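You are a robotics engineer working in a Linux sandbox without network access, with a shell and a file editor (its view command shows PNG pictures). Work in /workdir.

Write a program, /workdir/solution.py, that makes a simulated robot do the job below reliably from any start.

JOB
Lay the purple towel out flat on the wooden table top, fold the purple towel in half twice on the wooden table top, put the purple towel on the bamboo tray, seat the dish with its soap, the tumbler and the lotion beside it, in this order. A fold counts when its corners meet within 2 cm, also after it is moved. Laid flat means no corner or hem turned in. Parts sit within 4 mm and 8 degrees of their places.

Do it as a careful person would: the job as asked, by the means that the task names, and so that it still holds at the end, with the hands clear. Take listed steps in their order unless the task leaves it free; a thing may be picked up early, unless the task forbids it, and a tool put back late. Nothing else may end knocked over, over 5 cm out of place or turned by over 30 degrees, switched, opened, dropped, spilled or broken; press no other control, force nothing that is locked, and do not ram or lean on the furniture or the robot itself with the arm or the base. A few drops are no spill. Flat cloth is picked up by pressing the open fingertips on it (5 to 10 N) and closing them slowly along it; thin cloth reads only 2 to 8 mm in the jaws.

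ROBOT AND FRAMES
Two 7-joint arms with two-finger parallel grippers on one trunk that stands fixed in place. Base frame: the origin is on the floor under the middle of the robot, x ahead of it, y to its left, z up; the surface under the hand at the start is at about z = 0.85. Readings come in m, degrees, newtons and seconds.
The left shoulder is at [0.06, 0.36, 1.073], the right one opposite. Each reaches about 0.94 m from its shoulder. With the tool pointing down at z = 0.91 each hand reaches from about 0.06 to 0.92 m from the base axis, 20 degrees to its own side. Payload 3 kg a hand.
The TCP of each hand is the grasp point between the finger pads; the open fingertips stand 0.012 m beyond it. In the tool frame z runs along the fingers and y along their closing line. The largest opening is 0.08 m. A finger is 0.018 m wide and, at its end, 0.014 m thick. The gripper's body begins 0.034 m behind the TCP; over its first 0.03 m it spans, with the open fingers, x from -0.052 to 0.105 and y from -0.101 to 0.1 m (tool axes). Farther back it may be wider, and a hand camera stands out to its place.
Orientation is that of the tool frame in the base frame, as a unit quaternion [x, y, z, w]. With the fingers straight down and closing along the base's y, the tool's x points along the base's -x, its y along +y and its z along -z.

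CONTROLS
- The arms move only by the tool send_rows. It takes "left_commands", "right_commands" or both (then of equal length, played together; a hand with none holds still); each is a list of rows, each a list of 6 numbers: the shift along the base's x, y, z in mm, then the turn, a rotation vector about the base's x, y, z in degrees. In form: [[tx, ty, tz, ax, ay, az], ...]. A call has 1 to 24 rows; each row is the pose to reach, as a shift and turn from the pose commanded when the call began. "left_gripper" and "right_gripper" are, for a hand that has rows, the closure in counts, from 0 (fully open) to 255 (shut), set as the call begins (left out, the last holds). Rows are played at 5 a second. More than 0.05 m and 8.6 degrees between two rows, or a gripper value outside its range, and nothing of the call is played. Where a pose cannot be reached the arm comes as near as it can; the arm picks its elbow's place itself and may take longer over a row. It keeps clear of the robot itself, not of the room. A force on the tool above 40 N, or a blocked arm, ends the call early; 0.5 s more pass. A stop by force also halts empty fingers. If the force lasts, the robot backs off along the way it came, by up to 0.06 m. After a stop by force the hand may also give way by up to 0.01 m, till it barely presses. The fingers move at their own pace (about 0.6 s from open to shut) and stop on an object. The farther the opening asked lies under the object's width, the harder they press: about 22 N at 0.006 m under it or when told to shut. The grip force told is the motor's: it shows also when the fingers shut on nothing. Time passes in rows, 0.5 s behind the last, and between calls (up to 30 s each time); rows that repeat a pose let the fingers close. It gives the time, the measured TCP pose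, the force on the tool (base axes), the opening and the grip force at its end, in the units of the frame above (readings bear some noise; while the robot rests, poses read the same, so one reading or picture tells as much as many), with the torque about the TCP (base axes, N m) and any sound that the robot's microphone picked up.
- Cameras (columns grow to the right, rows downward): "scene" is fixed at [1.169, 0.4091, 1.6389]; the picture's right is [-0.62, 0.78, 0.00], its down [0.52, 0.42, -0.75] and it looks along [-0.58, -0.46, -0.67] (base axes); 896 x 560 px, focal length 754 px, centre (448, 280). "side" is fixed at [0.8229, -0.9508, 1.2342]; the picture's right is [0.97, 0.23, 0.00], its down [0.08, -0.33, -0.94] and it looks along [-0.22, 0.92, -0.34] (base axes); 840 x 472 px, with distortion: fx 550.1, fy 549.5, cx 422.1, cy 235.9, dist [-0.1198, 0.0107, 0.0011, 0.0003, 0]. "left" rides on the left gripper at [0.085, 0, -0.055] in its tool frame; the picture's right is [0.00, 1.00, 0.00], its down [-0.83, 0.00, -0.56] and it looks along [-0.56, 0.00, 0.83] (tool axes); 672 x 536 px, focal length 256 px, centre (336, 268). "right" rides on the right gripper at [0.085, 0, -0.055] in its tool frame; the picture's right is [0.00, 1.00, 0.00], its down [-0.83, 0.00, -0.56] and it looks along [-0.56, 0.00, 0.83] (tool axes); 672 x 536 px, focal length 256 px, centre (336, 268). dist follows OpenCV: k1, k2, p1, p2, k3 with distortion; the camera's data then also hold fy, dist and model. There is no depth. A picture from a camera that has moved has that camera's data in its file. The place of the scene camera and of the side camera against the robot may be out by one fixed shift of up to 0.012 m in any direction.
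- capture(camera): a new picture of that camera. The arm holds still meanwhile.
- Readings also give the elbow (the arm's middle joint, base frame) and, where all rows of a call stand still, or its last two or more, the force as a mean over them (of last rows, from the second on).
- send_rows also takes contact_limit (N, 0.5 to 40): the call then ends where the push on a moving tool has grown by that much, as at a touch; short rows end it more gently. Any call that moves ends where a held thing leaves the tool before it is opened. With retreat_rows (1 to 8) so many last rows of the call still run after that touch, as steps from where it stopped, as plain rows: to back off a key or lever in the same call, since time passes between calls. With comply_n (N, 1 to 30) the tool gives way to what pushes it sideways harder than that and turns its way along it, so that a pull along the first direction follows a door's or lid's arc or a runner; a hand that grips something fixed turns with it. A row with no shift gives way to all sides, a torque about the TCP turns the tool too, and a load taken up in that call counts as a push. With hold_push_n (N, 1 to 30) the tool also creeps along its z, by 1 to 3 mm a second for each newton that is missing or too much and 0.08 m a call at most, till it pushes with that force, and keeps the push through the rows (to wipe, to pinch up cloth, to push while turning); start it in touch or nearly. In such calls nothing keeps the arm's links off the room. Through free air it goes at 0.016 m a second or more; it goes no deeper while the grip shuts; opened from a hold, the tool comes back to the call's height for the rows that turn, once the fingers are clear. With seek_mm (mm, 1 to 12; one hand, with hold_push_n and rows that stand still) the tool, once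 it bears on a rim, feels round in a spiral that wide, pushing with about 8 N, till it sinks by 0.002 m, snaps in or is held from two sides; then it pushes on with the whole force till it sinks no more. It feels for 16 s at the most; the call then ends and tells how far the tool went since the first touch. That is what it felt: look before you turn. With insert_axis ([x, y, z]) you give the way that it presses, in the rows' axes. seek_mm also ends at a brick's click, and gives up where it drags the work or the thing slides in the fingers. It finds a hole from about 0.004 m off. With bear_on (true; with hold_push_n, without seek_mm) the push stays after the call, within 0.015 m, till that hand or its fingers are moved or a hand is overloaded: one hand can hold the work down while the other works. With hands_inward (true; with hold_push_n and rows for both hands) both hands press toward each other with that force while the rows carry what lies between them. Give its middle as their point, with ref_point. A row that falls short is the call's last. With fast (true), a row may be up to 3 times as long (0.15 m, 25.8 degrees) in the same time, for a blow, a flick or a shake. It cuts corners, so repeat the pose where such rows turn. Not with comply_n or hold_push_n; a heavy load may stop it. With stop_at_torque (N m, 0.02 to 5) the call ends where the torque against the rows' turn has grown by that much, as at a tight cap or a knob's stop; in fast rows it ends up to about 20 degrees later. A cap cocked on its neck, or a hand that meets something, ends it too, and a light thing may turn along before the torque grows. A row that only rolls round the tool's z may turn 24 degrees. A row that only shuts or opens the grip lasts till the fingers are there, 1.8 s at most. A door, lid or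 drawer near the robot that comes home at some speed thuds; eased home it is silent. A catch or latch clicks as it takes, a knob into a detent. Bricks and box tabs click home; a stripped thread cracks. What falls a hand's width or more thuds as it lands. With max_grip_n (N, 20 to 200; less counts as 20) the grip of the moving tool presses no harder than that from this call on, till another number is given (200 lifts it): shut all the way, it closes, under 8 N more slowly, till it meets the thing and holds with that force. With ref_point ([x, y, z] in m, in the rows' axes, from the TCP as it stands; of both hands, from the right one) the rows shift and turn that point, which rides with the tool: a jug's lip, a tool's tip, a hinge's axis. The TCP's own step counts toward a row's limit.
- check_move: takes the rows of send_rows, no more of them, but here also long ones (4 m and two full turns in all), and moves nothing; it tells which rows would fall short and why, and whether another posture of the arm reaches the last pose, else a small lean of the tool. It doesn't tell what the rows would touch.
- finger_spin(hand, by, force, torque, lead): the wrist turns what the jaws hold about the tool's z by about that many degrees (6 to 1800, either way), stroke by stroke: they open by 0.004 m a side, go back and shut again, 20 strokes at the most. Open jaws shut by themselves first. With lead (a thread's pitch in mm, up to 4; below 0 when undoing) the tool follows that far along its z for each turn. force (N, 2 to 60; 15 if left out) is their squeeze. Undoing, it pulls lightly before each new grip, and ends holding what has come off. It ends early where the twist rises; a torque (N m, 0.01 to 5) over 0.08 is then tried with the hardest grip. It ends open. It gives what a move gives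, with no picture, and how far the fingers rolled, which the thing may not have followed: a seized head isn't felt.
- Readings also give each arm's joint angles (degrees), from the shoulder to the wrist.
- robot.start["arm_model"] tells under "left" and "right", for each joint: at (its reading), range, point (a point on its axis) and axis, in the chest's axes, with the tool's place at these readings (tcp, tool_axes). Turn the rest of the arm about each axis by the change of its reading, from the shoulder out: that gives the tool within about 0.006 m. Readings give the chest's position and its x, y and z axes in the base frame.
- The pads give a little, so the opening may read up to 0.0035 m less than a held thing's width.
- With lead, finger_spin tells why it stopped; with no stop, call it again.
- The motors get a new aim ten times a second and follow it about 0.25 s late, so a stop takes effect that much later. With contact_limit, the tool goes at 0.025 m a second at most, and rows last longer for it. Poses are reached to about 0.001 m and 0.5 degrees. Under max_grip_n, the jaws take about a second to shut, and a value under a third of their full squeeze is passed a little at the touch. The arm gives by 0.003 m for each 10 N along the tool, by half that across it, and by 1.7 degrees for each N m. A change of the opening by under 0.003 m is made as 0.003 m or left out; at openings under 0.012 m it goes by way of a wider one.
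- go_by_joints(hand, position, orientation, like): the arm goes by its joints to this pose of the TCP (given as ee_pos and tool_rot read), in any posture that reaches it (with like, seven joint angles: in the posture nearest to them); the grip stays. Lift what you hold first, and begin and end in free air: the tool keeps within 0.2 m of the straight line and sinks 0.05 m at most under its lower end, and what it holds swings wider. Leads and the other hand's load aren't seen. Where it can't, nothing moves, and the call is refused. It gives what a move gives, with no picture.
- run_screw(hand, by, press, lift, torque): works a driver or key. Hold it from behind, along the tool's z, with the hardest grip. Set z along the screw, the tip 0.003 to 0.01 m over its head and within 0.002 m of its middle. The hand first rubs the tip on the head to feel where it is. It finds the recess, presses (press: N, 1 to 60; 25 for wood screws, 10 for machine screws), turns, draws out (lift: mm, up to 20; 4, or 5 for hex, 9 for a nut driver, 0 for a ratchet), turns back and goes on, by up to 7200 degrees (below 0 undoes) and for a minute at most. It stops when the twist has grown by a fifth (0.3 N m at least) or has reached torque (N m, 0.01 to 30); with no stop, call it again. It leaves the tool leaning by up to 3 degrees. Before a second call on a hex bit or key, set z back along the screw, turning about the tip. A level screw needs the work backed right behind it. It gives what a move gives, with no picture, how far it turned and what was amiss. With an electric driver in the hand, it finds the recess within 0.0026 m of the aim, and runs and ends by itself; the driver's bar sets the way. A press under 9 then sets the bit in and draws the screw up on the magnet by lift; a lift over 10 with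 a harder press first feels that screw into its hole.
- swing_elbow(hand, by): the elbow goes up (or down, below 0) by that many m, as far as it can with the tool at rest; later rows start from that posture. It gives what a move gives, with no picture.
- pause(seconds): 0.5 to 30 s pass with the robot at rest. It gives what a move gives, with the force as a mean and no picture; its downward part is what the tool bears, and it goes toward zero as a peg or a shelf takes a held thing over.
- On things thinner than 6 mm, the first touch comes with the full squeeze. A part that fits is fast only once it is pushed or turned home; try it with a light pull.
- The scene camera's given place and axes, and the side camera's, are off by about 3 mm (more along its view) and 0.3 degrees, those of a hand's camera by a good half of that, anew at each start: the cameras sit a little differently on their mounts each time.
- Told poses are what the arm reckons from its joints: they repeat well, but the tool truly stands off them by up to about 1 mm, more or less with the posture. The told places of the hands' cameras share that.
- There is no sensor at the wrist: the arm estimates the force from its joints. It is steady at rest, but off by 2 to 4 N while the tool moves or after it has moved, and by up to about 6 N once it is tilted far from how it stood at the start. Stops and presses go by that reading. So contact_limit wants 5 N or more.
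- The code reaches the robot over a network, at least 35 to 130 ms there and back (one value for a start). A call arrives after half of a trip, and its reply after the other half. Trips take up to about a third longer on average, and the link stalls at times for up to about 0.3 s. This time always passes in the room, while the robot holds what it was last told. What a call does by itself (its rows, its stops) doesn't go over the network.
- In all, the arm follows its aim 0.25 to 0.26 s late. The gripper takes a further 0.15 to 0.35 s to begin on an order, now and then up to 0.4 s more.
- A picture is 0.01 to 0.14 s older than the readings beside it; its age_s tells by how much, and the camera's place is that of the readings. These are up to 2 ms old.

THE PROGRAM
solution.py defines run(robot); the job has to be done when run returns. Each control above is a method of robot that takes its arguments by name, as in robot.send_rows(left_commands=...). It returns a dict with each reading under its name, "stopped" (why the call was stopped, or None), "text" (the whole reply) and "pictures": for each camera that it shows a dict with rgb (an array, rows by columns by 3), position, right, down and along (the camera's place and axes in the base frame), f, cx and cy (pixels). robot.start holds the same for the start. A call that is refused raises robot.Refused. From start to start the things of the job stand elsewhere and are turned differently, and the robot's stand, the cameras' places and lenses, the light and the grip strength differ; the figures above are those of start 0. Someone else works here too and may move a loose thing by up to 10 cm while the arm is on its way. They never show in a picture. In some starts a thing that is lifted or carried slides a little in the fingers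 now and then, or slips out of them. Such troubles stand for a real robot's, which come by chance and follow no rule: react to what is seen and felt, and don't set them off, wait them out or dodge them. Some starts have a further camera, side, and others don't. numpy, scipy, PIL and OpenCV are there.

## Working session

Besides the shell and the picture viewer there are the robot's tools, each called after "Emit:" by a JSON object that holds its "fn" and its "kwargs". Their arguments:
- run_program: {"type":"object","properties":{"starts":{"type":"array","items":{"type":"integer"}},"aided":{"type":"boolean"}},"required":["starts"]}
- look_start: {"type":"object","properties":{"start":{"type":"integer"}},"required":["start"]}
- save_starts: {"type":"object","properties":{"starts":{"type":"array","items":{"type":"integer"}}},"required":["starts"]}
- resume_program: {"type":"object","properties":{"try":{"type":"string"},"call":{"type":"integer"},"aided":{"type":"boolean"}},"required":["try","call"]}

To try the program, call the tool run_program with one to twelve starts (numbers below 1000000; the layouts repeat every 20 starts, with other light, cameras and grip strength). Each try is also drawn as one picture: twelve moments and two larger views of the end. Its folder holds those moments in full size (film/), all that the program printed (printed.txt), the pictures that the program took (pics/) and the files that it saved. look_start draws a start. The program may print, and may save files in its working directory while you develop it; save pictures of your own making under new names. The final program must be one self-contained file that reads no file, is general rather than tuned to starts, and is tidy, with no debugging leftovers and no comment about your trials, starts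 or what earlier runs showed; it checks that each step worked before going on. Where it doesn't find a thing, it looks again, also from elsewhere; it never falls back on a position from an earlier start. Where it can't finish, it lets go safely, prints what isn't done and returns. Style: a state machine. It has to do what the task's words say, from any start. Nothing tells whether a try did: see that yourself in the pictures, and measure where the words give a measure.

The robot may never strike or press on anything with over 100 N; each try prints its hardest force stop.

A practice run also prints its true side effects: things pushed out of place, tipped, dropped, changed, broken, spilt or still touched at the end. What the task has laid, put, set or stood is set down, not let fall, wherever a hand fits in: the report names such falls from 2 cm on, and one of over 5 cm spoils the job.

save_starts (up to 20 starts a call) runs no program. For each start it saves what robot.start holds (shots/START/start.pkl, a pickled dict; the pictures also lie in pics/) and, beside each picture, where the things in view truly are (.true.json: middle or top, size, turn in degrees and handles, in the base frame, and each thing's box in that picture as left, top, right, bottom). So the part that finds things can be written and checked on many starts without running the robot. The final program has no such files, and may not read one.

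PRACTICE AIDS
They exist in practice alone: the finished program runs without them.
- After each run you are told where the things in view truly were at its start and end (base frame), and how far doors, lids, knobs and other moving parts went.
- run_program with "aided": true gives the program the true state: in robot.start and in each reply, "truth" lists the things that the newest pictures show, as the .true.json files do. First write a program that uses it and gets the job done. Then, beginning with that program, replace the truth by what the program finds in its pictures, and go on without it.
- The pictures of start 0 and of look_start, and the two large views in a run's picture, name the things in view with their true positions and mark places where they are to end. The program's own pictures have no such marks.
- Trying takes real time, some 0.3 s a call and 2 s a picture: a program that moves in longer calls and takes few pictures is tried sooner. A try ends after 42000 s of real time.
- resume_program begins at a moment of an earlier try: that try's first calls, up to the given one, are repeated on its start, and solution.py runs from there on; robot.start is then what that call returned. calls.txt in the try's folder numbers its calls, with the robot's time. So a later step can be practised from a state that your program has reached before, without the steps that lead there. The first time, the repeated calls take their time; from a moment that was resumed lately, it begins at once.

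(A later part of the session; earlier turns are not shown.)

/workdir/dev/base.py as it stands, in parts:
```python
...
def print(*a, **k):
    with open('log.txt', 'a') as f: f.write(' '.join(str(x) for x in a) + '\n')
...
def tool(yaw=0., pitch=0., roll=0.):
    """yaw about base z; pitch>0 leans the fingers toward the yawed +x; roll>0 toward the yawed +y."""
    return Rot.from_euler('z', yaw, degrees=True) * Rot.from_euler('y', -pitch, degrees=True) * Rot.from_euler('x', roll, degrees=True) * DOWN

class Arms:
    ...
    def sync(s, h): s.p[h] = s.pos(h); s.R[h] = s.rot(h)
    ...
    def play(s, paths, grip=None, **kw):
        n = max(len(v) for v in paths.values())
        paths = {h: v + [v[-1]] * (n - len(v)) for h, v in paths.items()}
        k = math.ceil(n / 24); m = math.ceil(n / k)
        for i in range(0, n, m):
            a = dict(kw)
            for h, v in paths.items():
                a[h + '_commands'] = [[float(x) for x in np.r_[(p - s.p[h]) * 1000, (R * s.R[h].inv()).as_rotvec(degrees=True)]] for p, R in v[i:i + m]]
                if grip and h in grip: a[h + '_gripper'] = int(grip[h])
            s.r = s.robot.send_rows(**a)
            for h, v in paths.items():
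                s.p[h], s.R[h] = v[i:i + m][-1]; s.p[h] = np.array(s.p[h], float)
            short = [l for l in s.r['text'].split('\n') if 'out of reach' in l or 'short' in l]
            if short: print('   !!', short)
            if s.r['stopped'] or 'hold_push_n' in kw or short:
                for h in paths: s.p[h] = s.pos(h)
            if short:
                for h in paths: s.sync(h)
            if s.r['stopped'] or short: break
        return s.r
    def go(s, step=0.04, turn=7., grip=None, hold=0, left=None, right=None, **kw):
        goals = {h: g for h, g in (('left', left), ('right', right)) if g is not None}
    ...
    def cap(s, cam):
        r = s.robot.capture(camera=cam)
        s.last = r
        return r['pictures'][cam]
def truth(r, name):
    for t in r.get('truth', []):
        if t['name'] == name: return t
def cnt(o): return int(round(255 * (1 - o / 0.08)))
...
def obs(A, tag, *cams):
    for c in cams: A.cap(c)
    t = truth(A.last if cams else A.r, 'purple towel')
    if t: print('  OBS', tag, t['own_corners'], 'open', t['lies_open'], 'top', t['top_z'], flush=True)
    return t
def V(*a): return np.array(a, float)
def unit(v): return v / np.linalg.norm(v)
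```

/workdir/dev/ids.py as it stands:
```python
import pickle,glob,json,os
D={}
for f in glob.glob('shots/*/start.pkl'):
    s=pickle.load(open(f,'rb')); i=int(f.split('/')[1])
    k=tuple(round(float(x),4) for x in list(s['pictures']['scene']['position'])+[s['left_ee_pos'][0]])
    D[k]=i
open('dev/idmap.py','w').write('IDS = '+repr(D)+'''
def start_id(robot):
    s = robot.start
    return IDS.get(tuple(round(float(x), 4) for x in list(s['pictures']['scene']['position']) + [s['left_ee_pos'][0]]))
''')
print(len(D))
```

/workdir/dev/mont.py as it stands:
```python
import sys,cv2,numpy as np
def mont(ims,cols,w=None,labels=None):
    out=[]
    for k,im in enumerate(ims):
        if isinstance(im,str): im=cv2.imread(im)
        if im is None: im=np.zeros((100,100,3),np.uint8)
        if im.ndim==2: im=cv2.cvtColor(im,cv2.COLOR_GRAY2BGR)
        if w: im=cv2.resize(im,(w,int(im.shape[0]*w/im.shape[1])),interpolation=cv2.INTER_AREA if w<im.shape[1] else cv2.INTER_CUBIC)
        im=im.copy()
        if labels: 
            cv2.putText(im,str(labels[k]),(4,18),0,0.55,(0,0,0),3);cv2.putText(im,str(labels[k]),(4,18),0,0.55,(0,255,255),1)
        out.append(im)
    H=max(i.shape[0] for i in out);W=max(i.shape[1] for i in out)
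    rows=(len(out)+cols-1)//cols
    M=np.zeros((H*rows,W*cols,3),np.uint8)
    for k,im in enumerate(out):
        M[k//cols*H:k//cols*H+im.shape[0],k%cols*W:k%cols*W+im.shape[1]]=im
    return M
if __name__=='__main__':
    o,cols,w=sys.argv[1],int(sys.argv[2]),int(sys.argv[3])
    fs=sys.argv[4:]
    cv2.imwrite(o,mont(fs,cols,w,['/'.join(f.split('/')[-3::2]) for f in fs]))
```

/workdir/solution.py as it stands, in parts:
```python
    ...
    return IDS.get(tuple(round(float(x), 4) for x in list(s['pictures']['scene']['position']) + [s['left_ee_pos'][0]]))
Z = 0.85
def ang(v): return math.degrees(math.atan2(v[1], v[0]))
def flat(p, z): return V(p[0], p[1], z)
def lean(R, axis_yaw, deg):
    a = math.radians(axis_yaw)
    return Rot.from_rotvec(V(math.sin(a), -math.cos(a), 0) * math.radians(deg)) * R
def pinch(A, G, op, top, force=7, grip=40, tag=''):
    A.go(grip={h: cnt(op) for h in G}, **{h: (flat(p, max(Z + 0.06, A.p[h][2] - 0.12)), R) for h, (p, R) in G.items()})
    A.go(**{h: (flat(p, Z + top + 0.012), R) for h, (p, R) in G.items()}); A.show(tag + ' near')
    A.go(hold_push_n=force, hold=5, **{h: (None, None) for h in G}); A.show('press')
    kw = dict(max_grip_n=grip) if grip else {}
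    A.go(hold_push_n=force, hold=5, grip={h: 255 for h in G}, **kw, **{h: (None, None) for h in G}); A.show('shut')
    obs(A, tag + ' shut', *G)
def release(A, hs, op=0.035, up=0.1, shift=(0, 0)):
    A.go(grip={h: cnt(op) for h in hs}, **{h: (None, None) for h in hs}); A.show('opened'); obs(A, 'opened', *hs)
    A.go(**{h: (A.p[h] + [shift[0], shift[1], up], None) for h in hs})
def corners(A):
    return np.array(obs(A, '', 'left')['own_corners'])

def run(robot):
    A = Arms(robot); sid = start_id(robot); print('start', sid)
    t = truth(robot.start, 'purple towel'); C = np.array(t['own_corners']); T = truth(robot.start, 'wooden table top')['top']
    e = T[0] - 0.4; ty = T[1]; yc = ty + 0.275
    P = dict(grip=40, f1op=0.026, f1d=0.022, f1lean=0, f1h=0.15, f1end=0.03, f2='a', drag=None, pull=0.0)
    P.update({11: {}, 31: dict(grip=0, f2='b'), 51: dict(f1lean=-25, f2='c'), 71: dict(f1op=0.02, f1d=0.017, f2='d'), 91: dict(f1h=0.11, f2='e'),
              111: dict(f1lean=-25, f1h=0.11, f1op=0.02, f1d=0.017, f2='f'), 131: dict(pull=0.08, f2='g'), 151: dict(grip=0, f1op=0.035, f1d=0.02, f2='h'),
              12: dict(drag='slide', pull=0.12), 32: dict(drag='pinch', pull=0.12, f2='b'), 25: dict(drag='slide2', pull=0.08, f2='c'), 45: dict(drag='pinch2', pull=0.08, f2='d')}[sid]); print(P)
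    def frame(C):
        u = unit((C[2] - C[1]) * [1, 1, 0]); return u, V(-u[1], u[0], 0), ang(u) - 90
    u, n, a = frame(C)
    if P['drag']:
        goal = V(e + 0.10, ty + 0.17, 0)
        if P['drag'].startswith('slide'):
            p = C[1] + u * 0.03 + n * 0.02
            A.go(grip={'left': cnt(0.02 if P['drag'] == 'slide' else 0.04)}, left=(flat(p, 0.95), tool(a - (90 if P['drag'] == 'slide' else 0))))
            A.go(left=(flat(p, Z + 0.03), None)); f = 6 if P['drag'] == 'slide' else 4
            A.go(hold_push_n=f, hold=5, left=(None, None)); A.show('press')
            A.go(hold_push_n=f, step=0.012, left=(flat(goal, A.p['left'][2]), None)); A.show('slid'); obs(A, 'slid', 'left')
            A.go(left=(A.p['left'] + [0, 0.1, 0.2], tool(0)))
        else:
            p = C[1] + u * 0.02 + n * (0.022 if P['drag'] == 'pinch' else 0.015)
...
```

```bash
cd /workdir; cat > dev/lg.sh <<'E'
#!/bin/bash
# lg.sh pattern dirs...
p="$1"; shift
for d in "$@"; do echo "== $d"; grep -E "$p" $d/log.txt | sed -E 's/ real [0-9]+//; s/ F\[[^]]*\]//g; s/, /,/g; s/0\.([0-9])/.\1/g; s/stopped in row/STOP/; s/; the commanded[^[]*l p/ l p/' | cut -c1-${W:-190}; done
E
chmod +x dev/lg.sh; dev/lg.sh "^shut|STOP|stopped|!!|FOLD1" runs/006_start{11,31,51,71,91,111,131,151}
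```

```text
== runs/006_start11
shut t=11.8  l p[.5319,.3487,.8723] o.0041 g41 r p[.575,.1135,.8757] o.0039 g41
shut t=38.0  l p[.4237,.0972,.8662] o.0000 g8 r p[.4286,-.1581,.8659] o.0012 g2
== runs/006_start31
shut t=1.8  l p[.5312,.3486,.8733] o.0045 g23 r p[.5753,.1134,.8762] o.0043 g23
shut t=35.0  l p[.426,.0962,.8664] o.0084 g16 r p[.4283,-.1582,.8661] o.0091 g16
  OBS FOLD1 [[.77,-.17,.863],[.761,-.165,.855],[.733,.128,.856],[.748,.118,.853]] open .51 top .871
shut t=56.2  l p[.663,.0813,.8705] o.0090 g18 r p[.4845,-.3246,1.0475] o.0350 g0
   !! ['left hand out of reach,approached as far as the arm can: row 2 (row 2: the arm is stretched; short by .032 m and .0 degrees)']
== runs/006_start51
shut t=1.5  l p[.5313,.3483,.8725] o.0044 g29 r p[.5743,.1142,.8762] o.0044 g29
shut t=33.7  l p[.4268,.0941,.8654] o.0000 g22 r p[.4293,-.1588,.8665] o.0036 g29
   !! ['left hand out of reach,approached as far as the arm can: row 1 (row 1: the arm is stretched; short by .019 m and .0 degrees)']
  OBS FOLD1 [[.462,-.184,.853],[.776,-.172,.858],[.755,.125,.856],[.408,.041,.854]] open .91 top .885
shut t=52.8  l p[.505,.0565,.8649] o.0040 g29 r p[.4859,-.3245,1.0497] o.0352 g0
== runs/006_start71
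shut t=1.0  l p[.5312,.3488,.8733] o.0042 g44 r p[.5743,.1143,.8758] o.0038 g45
shut t=32.5  l p[.4208,.0942,.8666] o.0000 g34 r p[.4249,-.1591,.8666] o.0000 g34
  OBS FOLD1 [[.402,-.182,.853],[.758,-.174,.856],[.756,.121,.857],[.398,.114,.853]] open 1.0 top .858
shut t=51.0  l p[.4973,.1045,.8664] o.0038 g44 r p[.4852,-.3252,1.0486] o.0350 g0
== runs/006_start91
shut t=1.6  l p[.5313,.3487,.8729] o.0044 g25 r p[.5756,.1136,.8773] o.0043 g25
shut t=35.5  l p[.4257,.0958,.8662] o.0078 g18 r p[.4282,-.1581,.867] o.0073 g23
  OBS FOLD1 [[.747,-.173,.864],[.75,-.176,.857],[.747,.122,.858],[.756,.112,.862]] open .52 top .873
shut t=57.1  l p[.7013,.1042,.8692] o.0043 g26 r p[.4838,-.3253,1.0479] o.0350 g0
   !! ['left hand out of reach,approached as far as the arm can: row 6 (row 6: the arm is stretched; short by .009 m and .0 degrees)']
   !! ['left hand out of reach,approached as far as the arm can: row 1 (row 1: the arm is stretched; short by .022 m and .0 degrees)']
== runs/006_start111
shut t=11.7  l p[.5317,.3485,.8733] o.0045 g24 r p[.5739,.114,.8769] o.0043 g24
shut t=4.0  l p[.4202,.0944,.8661] o.0011 g2 r p[.4244,-.1596,.866] o.0009 g1
== runs/006_start131
shut t=9.4  l p[.5316,.3487,.8728] o.0041 g36 r p[.575,.1132,.8766] o.0039 g36
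shut t=38.0  l p[.4248,.0966,.8661] o.0000 g2 r p[.4291,-.1574,.8658] o.0076 g23
  OBS FOLD1 [[.631,-.208,.882],[.658,-.202,.867],[.704,.075,.857],[.396,-.052,.854]] open .62 top .888
shut t=62.2  l p[.4855,-.0412,.8659] o.0044 g36 r p[.4848,-.325,1.0502] o.0352 g0
   !! ['left hand out of reach,approached as far as the arm can: row 3 (row 3: the arm is stretched; short by .018 m and 2.0 degrees)']
   !! ['left hand out of reach,approached as far as the arm can: row 1 (row 1: the arm is stretched; short by .029 m and .0 degrees)']
== runs/006_start151
shut t=11.0  l p[.5309,.3489,.8732] o.0046 g23 r p[.574,.1142,.877] o.0043 g23
shut t=34.5  l p[.4235,.0952,.866] o.0041 g23 r p[.4266,-.1585,.866] o.0078 g21
  OBS FOLD1 [[.772,-.17,.862],[.759,-.167,.854],[.741,.124,.855],[.759,.116,.86]] open .51 top .871
shut t=58.3  l p[.6809,.1083,.8694] o.0000 g17 r p[.4852,-.3256,1.0468] o.0354 g0
f2 t=63.8 STOP 3 (left hand): the held thing left the tool; the comman l p[.6822,.0728,.9189] o.0000 g17 r p[.6989,-.4233,.9851] o.0354 g0
```

```bash
cd /workdir; ls runs/006_start11/pics/*.png | xargs -n1 basename | tr '\n' ' '; cat > dev/crop.py <<'E'
import sys,cv2; sys.path.insert(0,'dev')
from mont import mont
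o,cols,w=sys.argv[1],int(sys.argv[2]),int(sys.argv[3]); x0,y0,x1,y1=map(int,sys.argv[4].split(','))
fs=sys.argv[5:]
cv2.imwrite(o,mont([cv2.imread(f)[y0:y1,x0:x1] for f in fs],cols,w,['/'.join(f.split('/')[-3::2])[4:-4] for f in fs]))
E
python3 dev/crop.py /tmp/m1.png 6 260 226,270,446,450 $(for s in 11 31 51 71 91 111 151 12 32; do ls runs/006_start$s/pics/*.png | grep -v 000_ | python3 -c "
import sys
f=sys.stdin.read().split()
i=[k for k in range(len(f)-2) if 'scene' in f[k] and 'left' in f[k+1] and 'right' in f[k+2]]
i=[k for k in i if k>5][0]
print(f[i+3],f[i+4])"; done); dev/lg.sh . runs/006_start11 | tail -12; dev/lg.sh "^shut|STOP|stopped|!!|FOLD1|FLAT|drag|slid" runs/006_start{12,32,25,45}
```

```text
000_left.png 000_right.png 000_scene.png 000_side.png 007_left.png 008_right.png 012_side.png 015_side.png 018_left.png 019_right.png 022_scene.png 023_left.png 024_right.png 030_left.png 031_right.png 033_side.png 034_left.png over t=17.1  l p[.4193,.0946,1.2051] o.0039 g42 r p[.42,-.1454,1.2055] o.0039 g40
  OBS over [[.429,-.178,.876],[.433,-.164,1.177],[.433,.118,1.18],[.424,.119,.878]] open .12 top 1.203
down t=21.6  l p[.7192,.0952,.8684] o.0039 g41 r p[.7201,-.1451,.8693] o.0039 g41
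  OBS down [[.405,-.18,.853],[.738,-.164,.853],[.736,.118,.853],[.402,.119,.853]] open .95 top .868
opened t=22.9  l p[.7189,.0953,.8691] o.0350 g0 r p[.7199,-.1451,.8697] o.0347 g0
  OBS opened [[.405,-.18,.853],[.755,-.168,.856],[.751,.12,.855],[.402,.119,.853]] open .98 top .862
  OBS FLAT [[.405,-.18,.853],[.756,-.168,.856],[.753,.12,.855],[.402,.119,.853]] open .98 top .861
f1 near t=29.6  l p[.4229,.0966,.8665] o.0260 g0 r p[.4274,-.158,.8667] o.0258 g0
press t=31.4  l p[.4237,.097,.8658] o.0260 g0 r p[.4286,-.1582,.8657] o.0258 g0
shut t=38.0  l p[.4237,.0972,.8662] o.0000 g8 r p[.4286,-.1581,.8659] o.0012 g2
  OBS f1 shut [[.406,-.18,.853],[.756,-.169,.857],[.753,.124,.856],[.402,.116,.854]] open .99 top .859
  OBS f1 mid [[.399,-.179,.853],[.756,-.169,.857],[.753,.124,.856],[.395,.116,.854]] open 1.0 top .859
== runs/006_start12
{'grip': 40,'f1op': .026,'f1d': .022,'f1lean': 0,'f1h': .15,'f1end': .03,'f2': 'a','drag': 'slide','pull': .12}
slid t=11.6  l p[.6352,.0705,.8762] o.0203 g0 r p[.5503,-.2224,1.1714] o.0801 g0
  OBS slid [[.643,.041,.852],[.65,.038,.868],[.703,.323,.877],[.63,.339,.853]] open .31 top .883
  OBS after drag [[.643,.043,.853],[.653,.038,.87],[.704,.323,.877],[.63,.339,.853]] open .31 top .883
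shut t=3.3  l p[.6746,.3052,.8731] o.0042 g44 r p[.6351,.0641,.875] o.0046 g11
  OBS FLAT [[.597,.02,.853],[.866,.084,.853],[.912,.317,.855],[.587,.315,.853]] open .92 top .876
shut t=57.4  l p[.6092,.294,.8683] o.0032 g29 r p[.618,.0428,.867] o.0000 g17
   !! ['right hand out of reach,approached as far as the arm can: row 4 (row 4: the arm is stretched; short by .008 m and .0 degrees)']
   !! ['right hand out of reach,approached as far as the arm can: row 1 (row 1: the arm is stretched; short by .024 m and .0 degrees)']
  OBS FOLD1 [[.538,.17,.853],[.812,.103,.853],[.757,.396,.857],[.652,.407,.853]] open .65 top .889
shut t=79.9  l p[.6231,.3843,.8728] o.0038 g44 r p[.6347,-.1249,1.0495] o.0350 g0
== runs/006_start32
{'grip': 40,'f1op': .026,'f1d': .022,'f1lean': 0,'f1h': .15,'f1end': .03,'f2': 'b','drag': 'pinch','pull': .12}
drag near t=5.0  l p[.6682,.3218,.8821] o.0303 g0 r p[.5623,-.1652,1.1531] o.0801 g0
shut t=1.1  l p[.6685,.3217,.8754] o.0042 g30 r p[.5618,-.1652,1.1533] o.0801 g0
  OBS drag shut [[.682,.302,.852],[.68,.299,.862],[.738,.576,.878],[.665,.593,.853]] open .31 top .883
dragged t=14.3  l p[.6343,.0699,.8799] o.0039 g30 r p[.5621,-.165,1.1532] o.0801 g0
  OBS dragged [[.652,.053,.852],[.65,.049,.865],[.683,.337,.877],[.609,.348,.853]] open .31 top .884
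  OBS after drag [[.653,.053,.853],[.663,.047,.873],[.683,.337,.877],[.609,.348,.853]] open .32 top .883
shut t=33.8  l p[.6557,.3155,.8728] o.0084 g13 r p[.6421,.0711,.875] o.0042 g31
  OBS FLAT [[.581,.134,.853],[.918,.035,.856],[.893,.323,.862],[.724,.364,.853]] open .77 top .881
shut t=63.0  l p[.7312,.335,.8658] o.0000 g7 r p[.6118,.1409,.8661] o.0039 g8
  OBS FOLD1 [[.693,.01,.862],[.747,.01,.856],[.818,.297,.853],[.598,.275,.853]] open .49 top .889
shut t=91.8  l p[.6294,.2472,.866] o.0042 g30 r p[.635,-.1251,1.0501] o.0351 g0
== runs/006_start25
{'grip': 40,'f1op': .026,'f1d': .022,'f1lean': 0,'f1h': .15,'f1end': .03,'f2': 'c','drag': 'slide2','pull': .08}
slid t=1.5  l p[.5855,.0708,.8764] o.0400 g0 r p[.5298,-.1311,1.1369] o.0801 g0
  OBS slid [[.594,.042,.852],[.6,.037,.864],[.667,.32,.877],[.595,.339,.853]] open .32 top .883
  OBS after drag [[.592,.044,.853],[.6,.038,.87],[.667,.32,.877],[.595,.34,.853]] open .32 top .883
shut t=27.2  l p[.636,.3037,.8723] o.0044 g36 r p[.5839,.0649,.8761] o.0036 g9
  OBS FLAT [[.498,.023,.853],[.805,.088,.853],[.858,.319,.855],[.504,.32,.853]] open .97 top .868
shut t=52.8  l p[.5261,.2976,.8665] o.0039 g36 r p[.5206,.0444,.8664] o.0000 g28
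   !! ['right hand out of reach,approached as far as the arm can: row 8 (row 8: the arm is stretched; short by .018 m and .0 degrees)']
   !! ['right hand out of reach,approached as far as the arm can: row 1 (row 1: the arm is stretched; short by .024 m and .0 degrees)']
  OBS FOLD1 [[.484,.214,.853],[.79,.079,.853],[.751,.375,.857],[.696,.396,.87]] open .64 top .885
shut t=74.5  l p[.6434,.3979,.8655] o.0000 g28 r p[.5846,-.1252,1.0505] o.0351 g0
== runs/006_start45
{'grip': 40,'f1op': .026,'f1d': .022,'f1lean': 0,'f1h': .15,'f1end': .03,'f2': 'd','drag': 'pinch2','pull': .08}
drag near t=4.8  l p[.6649,.3047,.8822] o.0750 g0 r p[.501,-.1998,1.1919] o.0800 g0
shut t=11.0  l p[.6654,.3046,.8742] o.0144 g27 r p[.501,-.1998,1.1919] o.0800 g0
  OBS drag shut [[.667,.287,.853],[.667,.283,.883],[.723,.56,.877],[.651,.574,.853]] open .28 top .896
dragged t=15.0  l p[.5839,.0691,.8789] o.0141 g26 r p[.5013,-.1996,1.1918] o.0800 g0
  OBS dragged [[.587,.052,.858],[.588,.049,.888],[.659,.322,.877],[.587,.341,.853]] open .28 top .9
  OBS after drag [[.605,.048,.853],[.605,.038,.875],[.659,.322,.877],[.587,.341,.853]] open .32 top .885
shut t=28.7  l p[.6291,.3041,.874] o.0072 g23 r p[.5878,.0642,.8751] o.0051 g18
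  OBS FLAT [[.515,.158,.86],[.802,.082,.853],[.844,.322,.862],[.691,.367,.853]] open .75 top .883
shut t=52.2  l p[.6935,.336,.8663] o.0030 g28 r p[.5461,.1605,.8655] o.0040 g28
   !! ['right hand out of reach,approached as far as the arm can: row 8 (row 8: the arm is stretched; short by .017 m and .0 degrees)']
   !! ['right hand out of reach,approached as far as the arm can: row 1 (row 1: the arm is stretched; short by .026 m and .0 degrees)']
  OBS FOLD1 [[.715,.094,.871],[.714,.087,.853],[.786,.368,.857],[.699,.367,.875]] open .4 top .895
shut t=76.1  l p[.6619,.3618,.8623] o.0025 g27 r p[.584,-.1251,1.0502] o.0350 g0
```

View /tmp/m1.png

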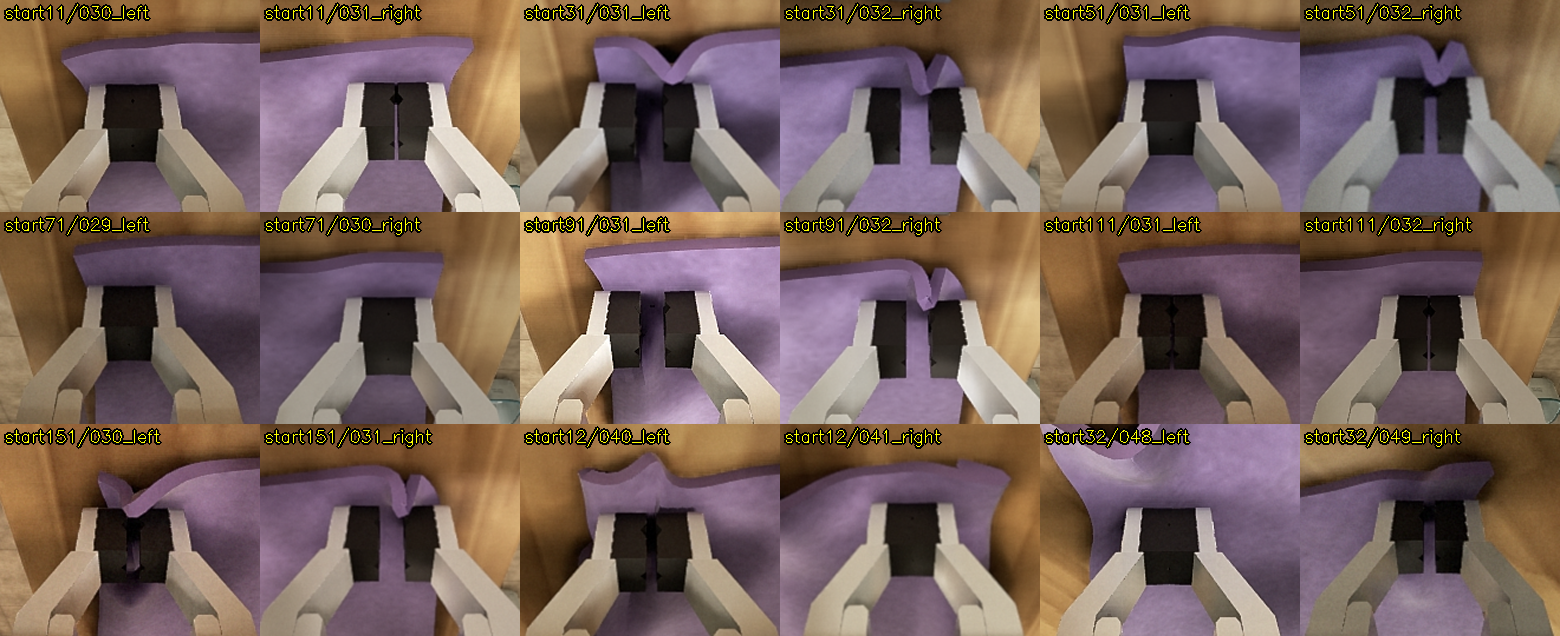

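```bash
cd /workdir; sed -E 's/ real [0-9]+//; s/, /,/g; s/0\.([0-9])/.\1/g' runs/006_start31/log.txt | sed -n '3,5p;13,40p' | cut -c1-170; ls runs/006_start31/pics/*.png | xargs -n1 basename | tr '\n' ' '; python3 dev/mont.py /tmp/m1.png 4 450 $(ls runs/006_start31/pics/*.png | tail -22 | sed -n '1p;3,6p;8,9p;11,14p;16,18p;20,21p')
```

```text
hem near t=5.6  l p[.5314,.3485,.8839] F[-.2,.0,-.8] o.0302 g0 r p[.5753,.1129,.8842] F[.5,1.2,.7] o.0300 g0
press t=7.4  l p[.531,.3487,.8743] F[-.7,.1,4.6] o.0304 g1 r p[.5749,.1131,.8779] F[-.5,2.7,4.6] o.0300 g0
shut t=1.8  l p[.5312,.3486,.8733] F[-2.1,-.3,6.7] o.0045 g23 r p[.5753,.1134,.8762] F[.4,-.5,7.1] o.0043 g23
  OBS FLAT [[.406,-.18,.853],[.757,-.169,.856],[.756,.119,.854],[.403,.118,.853]] open .98 top .861
f1 near t=3.6  l p[.4258,.0964,.867] F[-.4,-1.2,1.5] o.0264 g0 r p[.4287,-.1582,.867] F[1.1,1.1,2.2] o.0262 g0
press t=32.4  l p[.426,.0964,.866] F[-2.2,.7,6.9] o.0263 g0 r p[.4283,-.1582,.8661] F[.8,.7,6.4] o.0262 g0
shut t=35.0  l p[.426,.0962,.8664] F[-.5,-1.3,6.2] o.0084 g16 r p[.4283,-.1582,.8661] F[.3,4.1,7.2] o.0091 g16
  OBS f1 shut [[.421,-.177,.852],[.757,-.17,.857],[.754,.123,.857],[.41,.117,.852]] open .98 top .863
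  OBS f1 mid [[.57,-.174,1.004],[.757,-.17,.857],[.746,.127,.857],[.561,.09,.973]] open .57 top 1.014
f1 end t=41.2  l p[.7255,.0965,.8739] F[-.3,-1.5,3.2] o.0045 g7 r p[.7268,-.1464,.8743] F[.1,.6,5.4] o.0091 g17
  OBS f1 end [[.719,-.165,.862],[.758,-.168,.859],[.746,.126,.861],[.691,.099,.871]] open .49 top .876
opened t=43.6  l p[.7263,.0963,.8747] F[1.5,-2.2,-.3] o.0352 g0 r p[.7279,-.1458,.8753] F[2.2,1.0,2.8] o.0349 g0
  OBS opened [[.705,-.172,.861],[.758,-.166,.859],[.73,.127,.861],[.676,.099,.872]] open .5 top .878
  OBS FOLD1 [[.77,-.17,.863],[.761,-.165,.855],[.733,.128,.856],[.748,.118,.853]] open .51 top .871
f2 near t=51.5  l p[.6626,.0815,.873] F[-.4,-.3,1.4] o.0503 g0 r p[.4845,-.3245,1.0475] F[.8,2.5,1.2] o.0350 g0
press t=53.2  l p[.663,.0812,.8695] F[-2.3,1.0,6.8] o.0504 g0 r p[.4845,-.3245,1.0475] F[.9,2.3,1.2] o.0350 g0
shut t=56.2  l p[.663,.0813,.8705] F[.6,-1.5,7.2] o.0090 g18 r p[.4845,-.3246,1.0475] F[.3,2.4,1.4] o.0350 g0
  OBS f2 shut [[.772,-.147,.861],[.763,-.143,.854],[.726,.13,.856],[.744,.118,.862]] open .45 top .887
f2 t=61.8  l p[.6692,.0065,.9664] F[-.5,.5,-1.2] o.0087 g17 r p[.7067,-.4229,.9865] F[-.3,2.0,.7] o.0350 g0
  OBS f2 0 [[.772,-.148,.861],[.763,-.143,.854],[.731,.046,.923],[.744,.052,.944]] open .32 top .971
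f2 t=63.7  l p[.6751,-.0689,.971] F[-.3,.4,-.5] o.0087 g17 r p[.7067,-.4229,.9866] F[-.3,2.1,.9] o.0350 g0
  OBS f2 6 [[.772,-.148,.861],[.763,-.143,.854],[.738,-.031,.928],[.752,-.025,.948]] open .22 top .975
f2 t=65.7  l p[.6823,-.1448,.8834] F[-.6,2.0,4.8] o.0089 g18 r p[.7066,-.4228,.9868] F[-.7,3.0,.8] o.0350 g0
  OBS f2 12 [[.772,-.149,.861],[.763,-.144,.854],[.743,-.096,.88],[.76,-.107,.89]] open .21 top .902
opened t=68.1  l p[.6823,-.1449,.8859] F[-.1,-.4,1.0] o.0446 g0 r p[.7067,-.4229,.9865] F[-.4,2.7,1.1] o.0350 g0
  OBS opened [[.77,-.136,.86],[.761,-.131,.853],[.748,-.089,.88],[.765,-.103,.888]] open .22 top .903
   !! ['left hand out of reach,approached as far as the arm can: row 2 (row 2: the arm is stretched; short by .032 m and .0 degrees)']
  OBS FOLD2 [[.771,-.136,.859],[.762,-.13,.853],[.756,-.1,.881],[.772,-.116,.882]] open .23 top .902
000_left.png 000_right.png 000_scene.png 000_side.png 007_left.png 008_right.png 012_side.png 016_side.png 018_left.png 019_right.png 023_scene.png 024_left.png 025_right.png 031_left.png 032_right.png 035_side.png 036_left.png 038_side.png 039_left.png 040_right.png 043_left.png 044_right.png 048_scene.png 049_left.png 050_right.png 056_left.png 061_left.png 062_right.png 064_left.png 065_right.png 067_left.png 068_right.png 071_left.png 074_scene.png 075_left.png 076_right.png 
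```

View /tmp/m1.png

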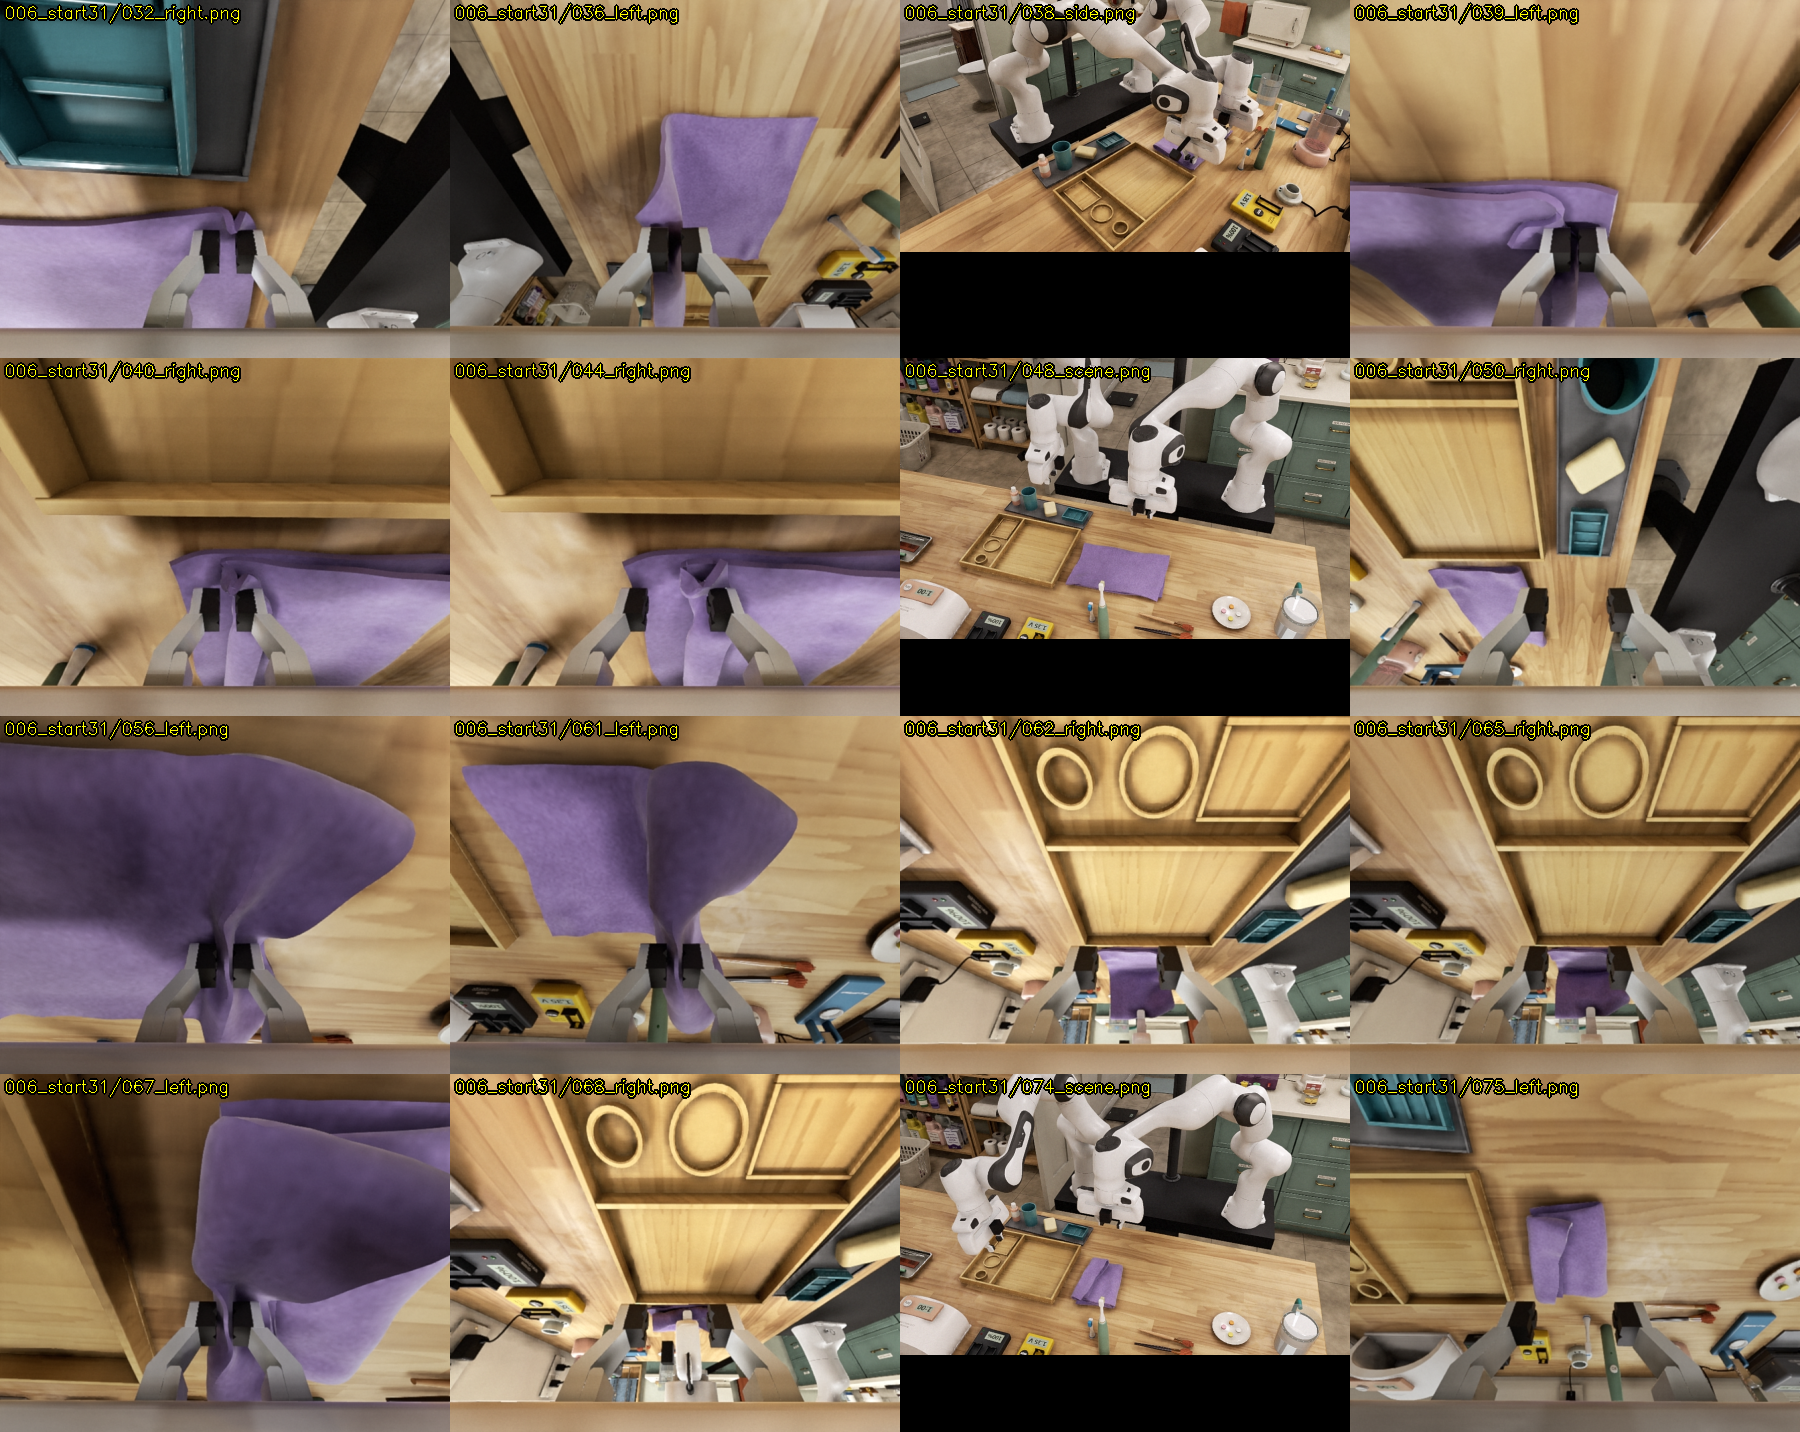

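```bash
cd /workdir
python3 - <<'E'
s=open('dev/base.py').read()
a=s.index("            for h, v in paths.items():\n                s.p[h], s.R[h] = v[i:i + m][-1]")
b=s.index("        return s.r\n    def go")
s=s[:a]+"""            short = [l for l in s.r['text'].split('\\n') if 'out of reach' in l or 'short' in l]
            if short: print('   !!', short)
            for h in ('left', 'right'): s.sync(h)
            if s.r['stopped']: print('   STOP', s.r['stopped'][:70])
            if s.r['stopped'] or short: break
"""+s[b:]
s=s.replace("""        n = max(len(v) for v in paths.values())
""","""        paths = {h: list(v) for h, v in paths.items()}
        for h, v in paths.items():
            k = math.ceil(max(np.linalg.norm(v[0][0] - s.p[h]) / 0.048, np.degrees((v[0][1] * s.R[h].inv()).magnitude()) / 8.4))
            if k > 1:
                w = (v[0][1] * s.R[h].inv()).as_rotvec()
                paths[h] = [(s.p[h] + (v[0][0] - s.p[h]) * j / k, Rot.from_rotvec(w * j / k) * s.R[h]) for j in range(1, k)] + v
        n = max(len(v) for v in paths.values())
""")
s+='''
Z = 0.85
B = ('left', 'right')
def ang(v): return math.degrees(math.atan2(v[1], v[0]))
def flat(p, z): return V(p[0], p[1], z)
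def lean(R, axis_yaw, deg):
    """fingers lean toward the horizontal direction axis_yaw"""
    a = math.radians(axis_yaw)
    return Rot.from_rotvec(V(math.sin(a), -math.cos(a), 0) * math.radians(deg)) * R
def TC(A): return np.array(truth(A.r, 'purple towel')['own_corners'])
def mm(v): return np.round(np.array(v) * 1000).astype(int).tolist()
def jaw(A, hs): return ' '.join('%s o%.1f g%.0f z%.1f' % (h[0], A.r[h + '_opening'] * 1000, A.r[h + '_grasp_force'], (A.r[h + '_ee_pos'][2] - Z) * 1000) for h in hs)
def still(hs): return {h: (None, None) for h in hs}
def pinch(A, G, op, top, force=8, tag='', again=255):
    if not isinstance(op, dict): op = {h: op for h in G}
    if max(np.linalg.norm((A.p[h] - p)[:2]) for h, (p, R) in G.items()) > 0.012 or any(abs(A.r[h + '_opening'] - op[h]) > 0.002 for h in G):
        A.go(grip={h: cnt(op[h]) for h in G}, **{h: (flat(p, max(Z + 0.05, A.p[h][2] - 0.12)), R) for h, (p, R) in G.items()})
    A.go(**{h: (flat(p, Z + top + 0.012), R) for h, (p, R) in G.items()})
    A.go(hold_push_n=force, hold=4, **still(G)); a = jaw(A, G) + str([A.r[h + '_wrist_force'][2] for h in G])
    A.go(hold_push_n=force, hold=3, grip={h: 255 for h in G}, **still(G)); b = jaw(A, G)
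    if again: A.go(grip={h: again for h in G}, **{h: (A.p[h] + [0, 0, 0.004], None) for h in G})
    print('PINCH', tag, 't%.0f' % A.r['time'], a, '|', b, '|', jaw(A, G))
    for h in G: A.cap(h)
def release(A, hs, op=0.035, up=0.1, shift=(0, 0)):
    A.go(grip={h: cnt(op) for h in hs}, **still(hs))
    A.go(**{h: (A.p[h] + [shift[0], shift[1], up], None) for h in hs})
def layflat(A, e, ty, yc):
    C = TC(A); u = unit((C[2] - C[1]) * [1, 1, 0]); n = V(-u[1], u[0], 0); a = ang(u) - 90
    pinch(A, {'left': (C[2] - u * 0.022 + n * 0.026, tool(a - 90)), 'right': (C[1] + u * 0.022 + n * 0.022, tool(a + 90))}, 0.03, 0.016, tag='hem')
    w = np.linalg.norm((A.p['left'] - A.p['right'])[:2]) / 2
    Y = {'left': yc + w, 'right': yc - w}; W = {'left': -90, 'right': 90}
    A.go(step=0.03, **{h: (A.p[h] + [0, 0, 0.12], None) for h in B})
    A.go(step=0.035, **{h: (V(e + 0.035, Y[h], 1.21), tool(W[h])) for h in B}, hold=1)
    A.go(step=0.025, **{h: (V(e + 0.035, Y[h], 1.16), None) for h in B})
    need = {h: np.interp(np.hypot(e + 0.335 - 0.06, Y[h] - (0.36 if h == 'left' else -0.36)), [0.78, 0.83, 0.87, 0.895], [0, 15, 30, 42]) for h in B}
    A.go(step=0.035, **{h: (V(e + 0.335, Y[h], 0.872 + need[h] * 0.0003), lean(tool(W[h]), 25 if h == 'right' else 0, need[h])) for h in B}); print('down', jaw(A, B))
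    release(A, B, up=0.05, shift=(-0.02, 0))
    A.go(**{h: (V(e + 0.1, Y[h], 1.0), tool(W[h])) for h in B})
    obs(A, 'FLAT', 'left', 'right')
'''
open('dev/base.py','w').write(s)
E
cat > dev/p4.py <<'E'
def run(robot):
    A = Arms(robot); sid = start_id(robot); print('start', sid)
    T = truth(robot.start, 'wooden table top')['top']
    e = T[0] - 0.4; ty = T[1]; yc = ty + 0.29
    k = [11, 31, 51, 71, 91, 111, 131, 151].index(sid)
    layflat(A, e, ty, yc)
    S1 = [(0.035, 0.026, 0, 8), (0.04, 0.028, 0, 8), (0.04, 0.016, 4, 8), (0.035, 0.021, 0, 8), (0.045, 0.02, 3, 8), (0.03, 0.022, 0, 10), (0.04, 0.022, 0, 6), (0.05, 0.03, 0, 8)]
    trials = [S1[(k + i) % 8] for i in (0, 1, 2, 3)] + [[(0.04, 0.024, 0, 8), (0.04, 0.016, 4, 8)][k % 2]] * 3
    for i, (op, d, tilt, f) in enumerate(trials):
        C = TC(A); u = unit((C[3] - C[0]) * [1, 1, 0]); n = V(u[1], -u[0], 0); a = ang(u) - 90
        G = {'left': (C[3] - u * 0.022 + n * d, lean(tool(a - 90), a, tilt)), 'right': (C[0] + u * 0.022 + n * d, lean(tool(a + 90), a, tilt))}
        pinch(A, G, op, 0.004, force=f, tag='S1 %s' % ((op, d, tilt, f),), again=[255, 252][k // 4])
        p0 = {h: A.p[h].copy() for h in B}
        A.go(step=0.02, **{h: (A.p[h] + [0.01, 0, 0.04], None) for h in B}); C1 = TC(A)
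        print('   lifted', jaw(A, B), mm(C1[3] - A.p['left']), mm(C1[0] - A.p['right']), 'far moved', mm(C1[2] - C[2]), mm(C1[1] - C[1]))
        if i >= 4 and min(A.r[h + '_opening'] for h in B) > 0.002: break
        A.go(step=0.02, **{h: (flat(G[h][0] + n * 0.012, Z + 0.018), None) for h in B})
        release(A, B, op=trials[min(i + 1, 6)][0], up=0.025)
        print('   after', mm(TC(A) - C))
    C = TC(A); end = 0.028; ln = [0, -20, -35, 0][k % 4]; hz = [0.024, 0.024, 0.028, 0.04][k % 4]
    E = {'left': C[2] - u * 0.022 - n * end, 'right': C[1] + u * 0.022 - n * end}
    paths = {}
    for h in B:
        q0 = flat(p0[h], Z + 0.016); p1 = flat(E[h], Z + hz); paths[h] = []
        for s in np.linspace(0, 1, 17)[2:]:
            q = q0 + (p1 - q0) * s; q[2] += 0.135 * math.sin(math.pi * s) ** 0.9 if s < 1 else 0
            paths[h].append((q, lean(tool(a + (-90 if h == 'left' else 90)), a, ln * s)))
    A.play(paths); print('f1 end', ln, hz, jaw(A, B), mm(A.p['left']), mm(A.p['right'])); obs(A, 'f1 end', 'left', 'right')
    A.go(grip={h: cnt(0.07) for h in B}, **still(B)); obs(A, 'opened', 'left', 'right')
    A.go(**{h: (A.p[h] + [0, 0, 0.06], None) for h in B})
    A.go(left=(V(e + 0.27, yc + 0.12, 0.98), tool(0)), right=(V(e + 0.27, yc - 0.14, 0.98), tool(0)))
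    C = np.array(obs(A, 'FOLD1', 'scene', 'left', 'right')['own_corners']); print('ERR1', mm(C[3] - C[2]), mm(C[0] - C[1]))
    S2 = [(0.04, 0.016, 8, 8), (0.04, 0.026, 0, 8), (0.035, 0.022, 0, 8), (0.045, 0.018, 7, 8), (0.035, 0.013, 9, 8), (0.045, 0.028, 0, 8), (0.04, 0.021, 3, 8), (0.05, 0.02, 7, 8)]
    trials = [S2[(k + i) % 8] for i in (0, 1, 2)] + [S2[(k + 3 + i) % 8] for i in range(4)]
    for i, (op, d, tilt, f) in enumerate(trials):
        C = TC(A); cl, cr = (C[2] + C[3]) / 2, (C[0] + C[1]) / 2
        u = unit((cl - cr) * [1, 1, 0]); n = V(u[1], -u[0], 0); a = ang(u) - 90; back = 0.075
        G = {'left': (cl - u * d - n * back, lean(tool(a), a - 90, tilt))}
        if i < 3: G['right'] = (cr + u * d - n * back, lean(tool(a), a + 90, tilt))
        elif i == 3: A.go(right=(cr - u * 0.2 - n * 0.08 + [0, 0, 0.14], tool(90, 0)))
        pinch(A, G, op, 0.009, force=f, tag='S2 %s' % ((op, d, tilt, f),), again=[255, 252][k // 4])
        p0 = {h: A.p[h].copy() for h in G}; sg = {'left': -1, 'right': 1}
        A.go(step=0.025, **{h: (A.p[h] + u * sg[h] * 0.02 + [0, 0, 0.055], None) for h in G}); C1 = TC(A)
        print('   lifted', jaw(A, G), 'L', mm(C1[3] - A.p['left']), mm(C1[2] - A.p['left']), 'R', mm(C1[0] - A.p['right']), mm(C1[1] - A.p['right']))
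        if i >= 3 and C1[2][2] > Z + 0.015: break
        A.go(step=0.025, **{h: (flat(G[h][0] + u * sg[h] * 0.012, Z + 0.024), None) for h in G})
        release(A, list(G), op=trials[min(i + 1, 6)][0], up=0.03)
        print('   after', mm(TC(A) - C))
    C = TC(A); cr = (C[0] + C[1]) / 2; ln = [0, 30, 45, 15][k % 4]
    q0 = flat(p0['left'], Z + 0.02); p1 = flat(cr + u * 0.03 - n * back, Z + 0.036); path = []
    for s in np.linspace(0, 1, 15)[3:]:
        q = q0 + (p1 - q0) * s; q[2] += 0.10 * math.sin(math.pi * s) ** 0.9 if s < 1 else 0
        path.append((q, lean(tool(a), a + 90, ln * s)))
    A.play({'left': path}); print('f2 end', ln, jaw(A, ['left']), mm(A.p['left'])); obs(A, 'f2 end', 'left', 'right')
    A.go(grip={'left': 0}, **still(['left'])); obs(A, 'opened', 'left')
    A.go(left=(A.p['left'] + [0, 0, 0.07], None))
    A.go(left=(V(e + 0.27, yc - 0.05, 0.98), tool(0)))
    C = np.array(obs(A, 'FOLD2', 'scene', 'left', 'right')['own_corners']); print('ERR2', mm(C - C[1]))
    cr = C.mean(0); op, d = [(0.06, 0.04), (0.075, 0.045), (0.05, 0.033), (0.06, 0.025)][k // 2]
    A.go(right=(V(e + 0.15, ty - 0.25, 1.05), tool(90, 0)))
    pinch(A, {'left': (cr + u * d - n * 0.07, lean(tool(a), a + 90, 12 if d < 0.03 else 0))}, op, 0.02, tag='T %s' % ((op, d),))
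    goal = V(e + 0.28 + 0.02, ty - 0.0165 - 0.04, Z + 0.04)
    if k % 2:
        A.go(step=0.02, left=(A.p['left'] + [0, 0, 0.13], tool(0))); obs(A, 'up', 'right')
        A.go(step=0.03, left=(goal + [0, 0.11, 0.12], None)); A.go(step=0.02, left=(goal + [0, 0.11, 0.09], None)); obs(A, 'over', 'right')
        A.go(step=0.02, left=(goal, None))
    else:
        A.go(step=0.02, left=(A.p['left'] + [0, 0, 0.06], tool(0))); obs(A, 'up', 'right')
        A.go(step=0.02, left=(goal + [0, 0.03, 0.045], None)); obs(A, 'over', 'right')
        A.go(step=0.02, left=(goal, None))
    print('T end', jaw(A, ['left'])); obs(A, 'T end', 'right', 'left')
    release(A, ['left'], op=0.07, up=0.1)
    C = np.array(obs(A, 'TRAY', 'scene', 'left', 'right')['own_corners']); print('ERR3', mm(C - C[1]))
E
cat dev/base.py dev/idmap.py dev/p4.py > solution.py; python3 -c "import ast;ast.parse(open('solution.py').read())"
```

```text
(no output)
```

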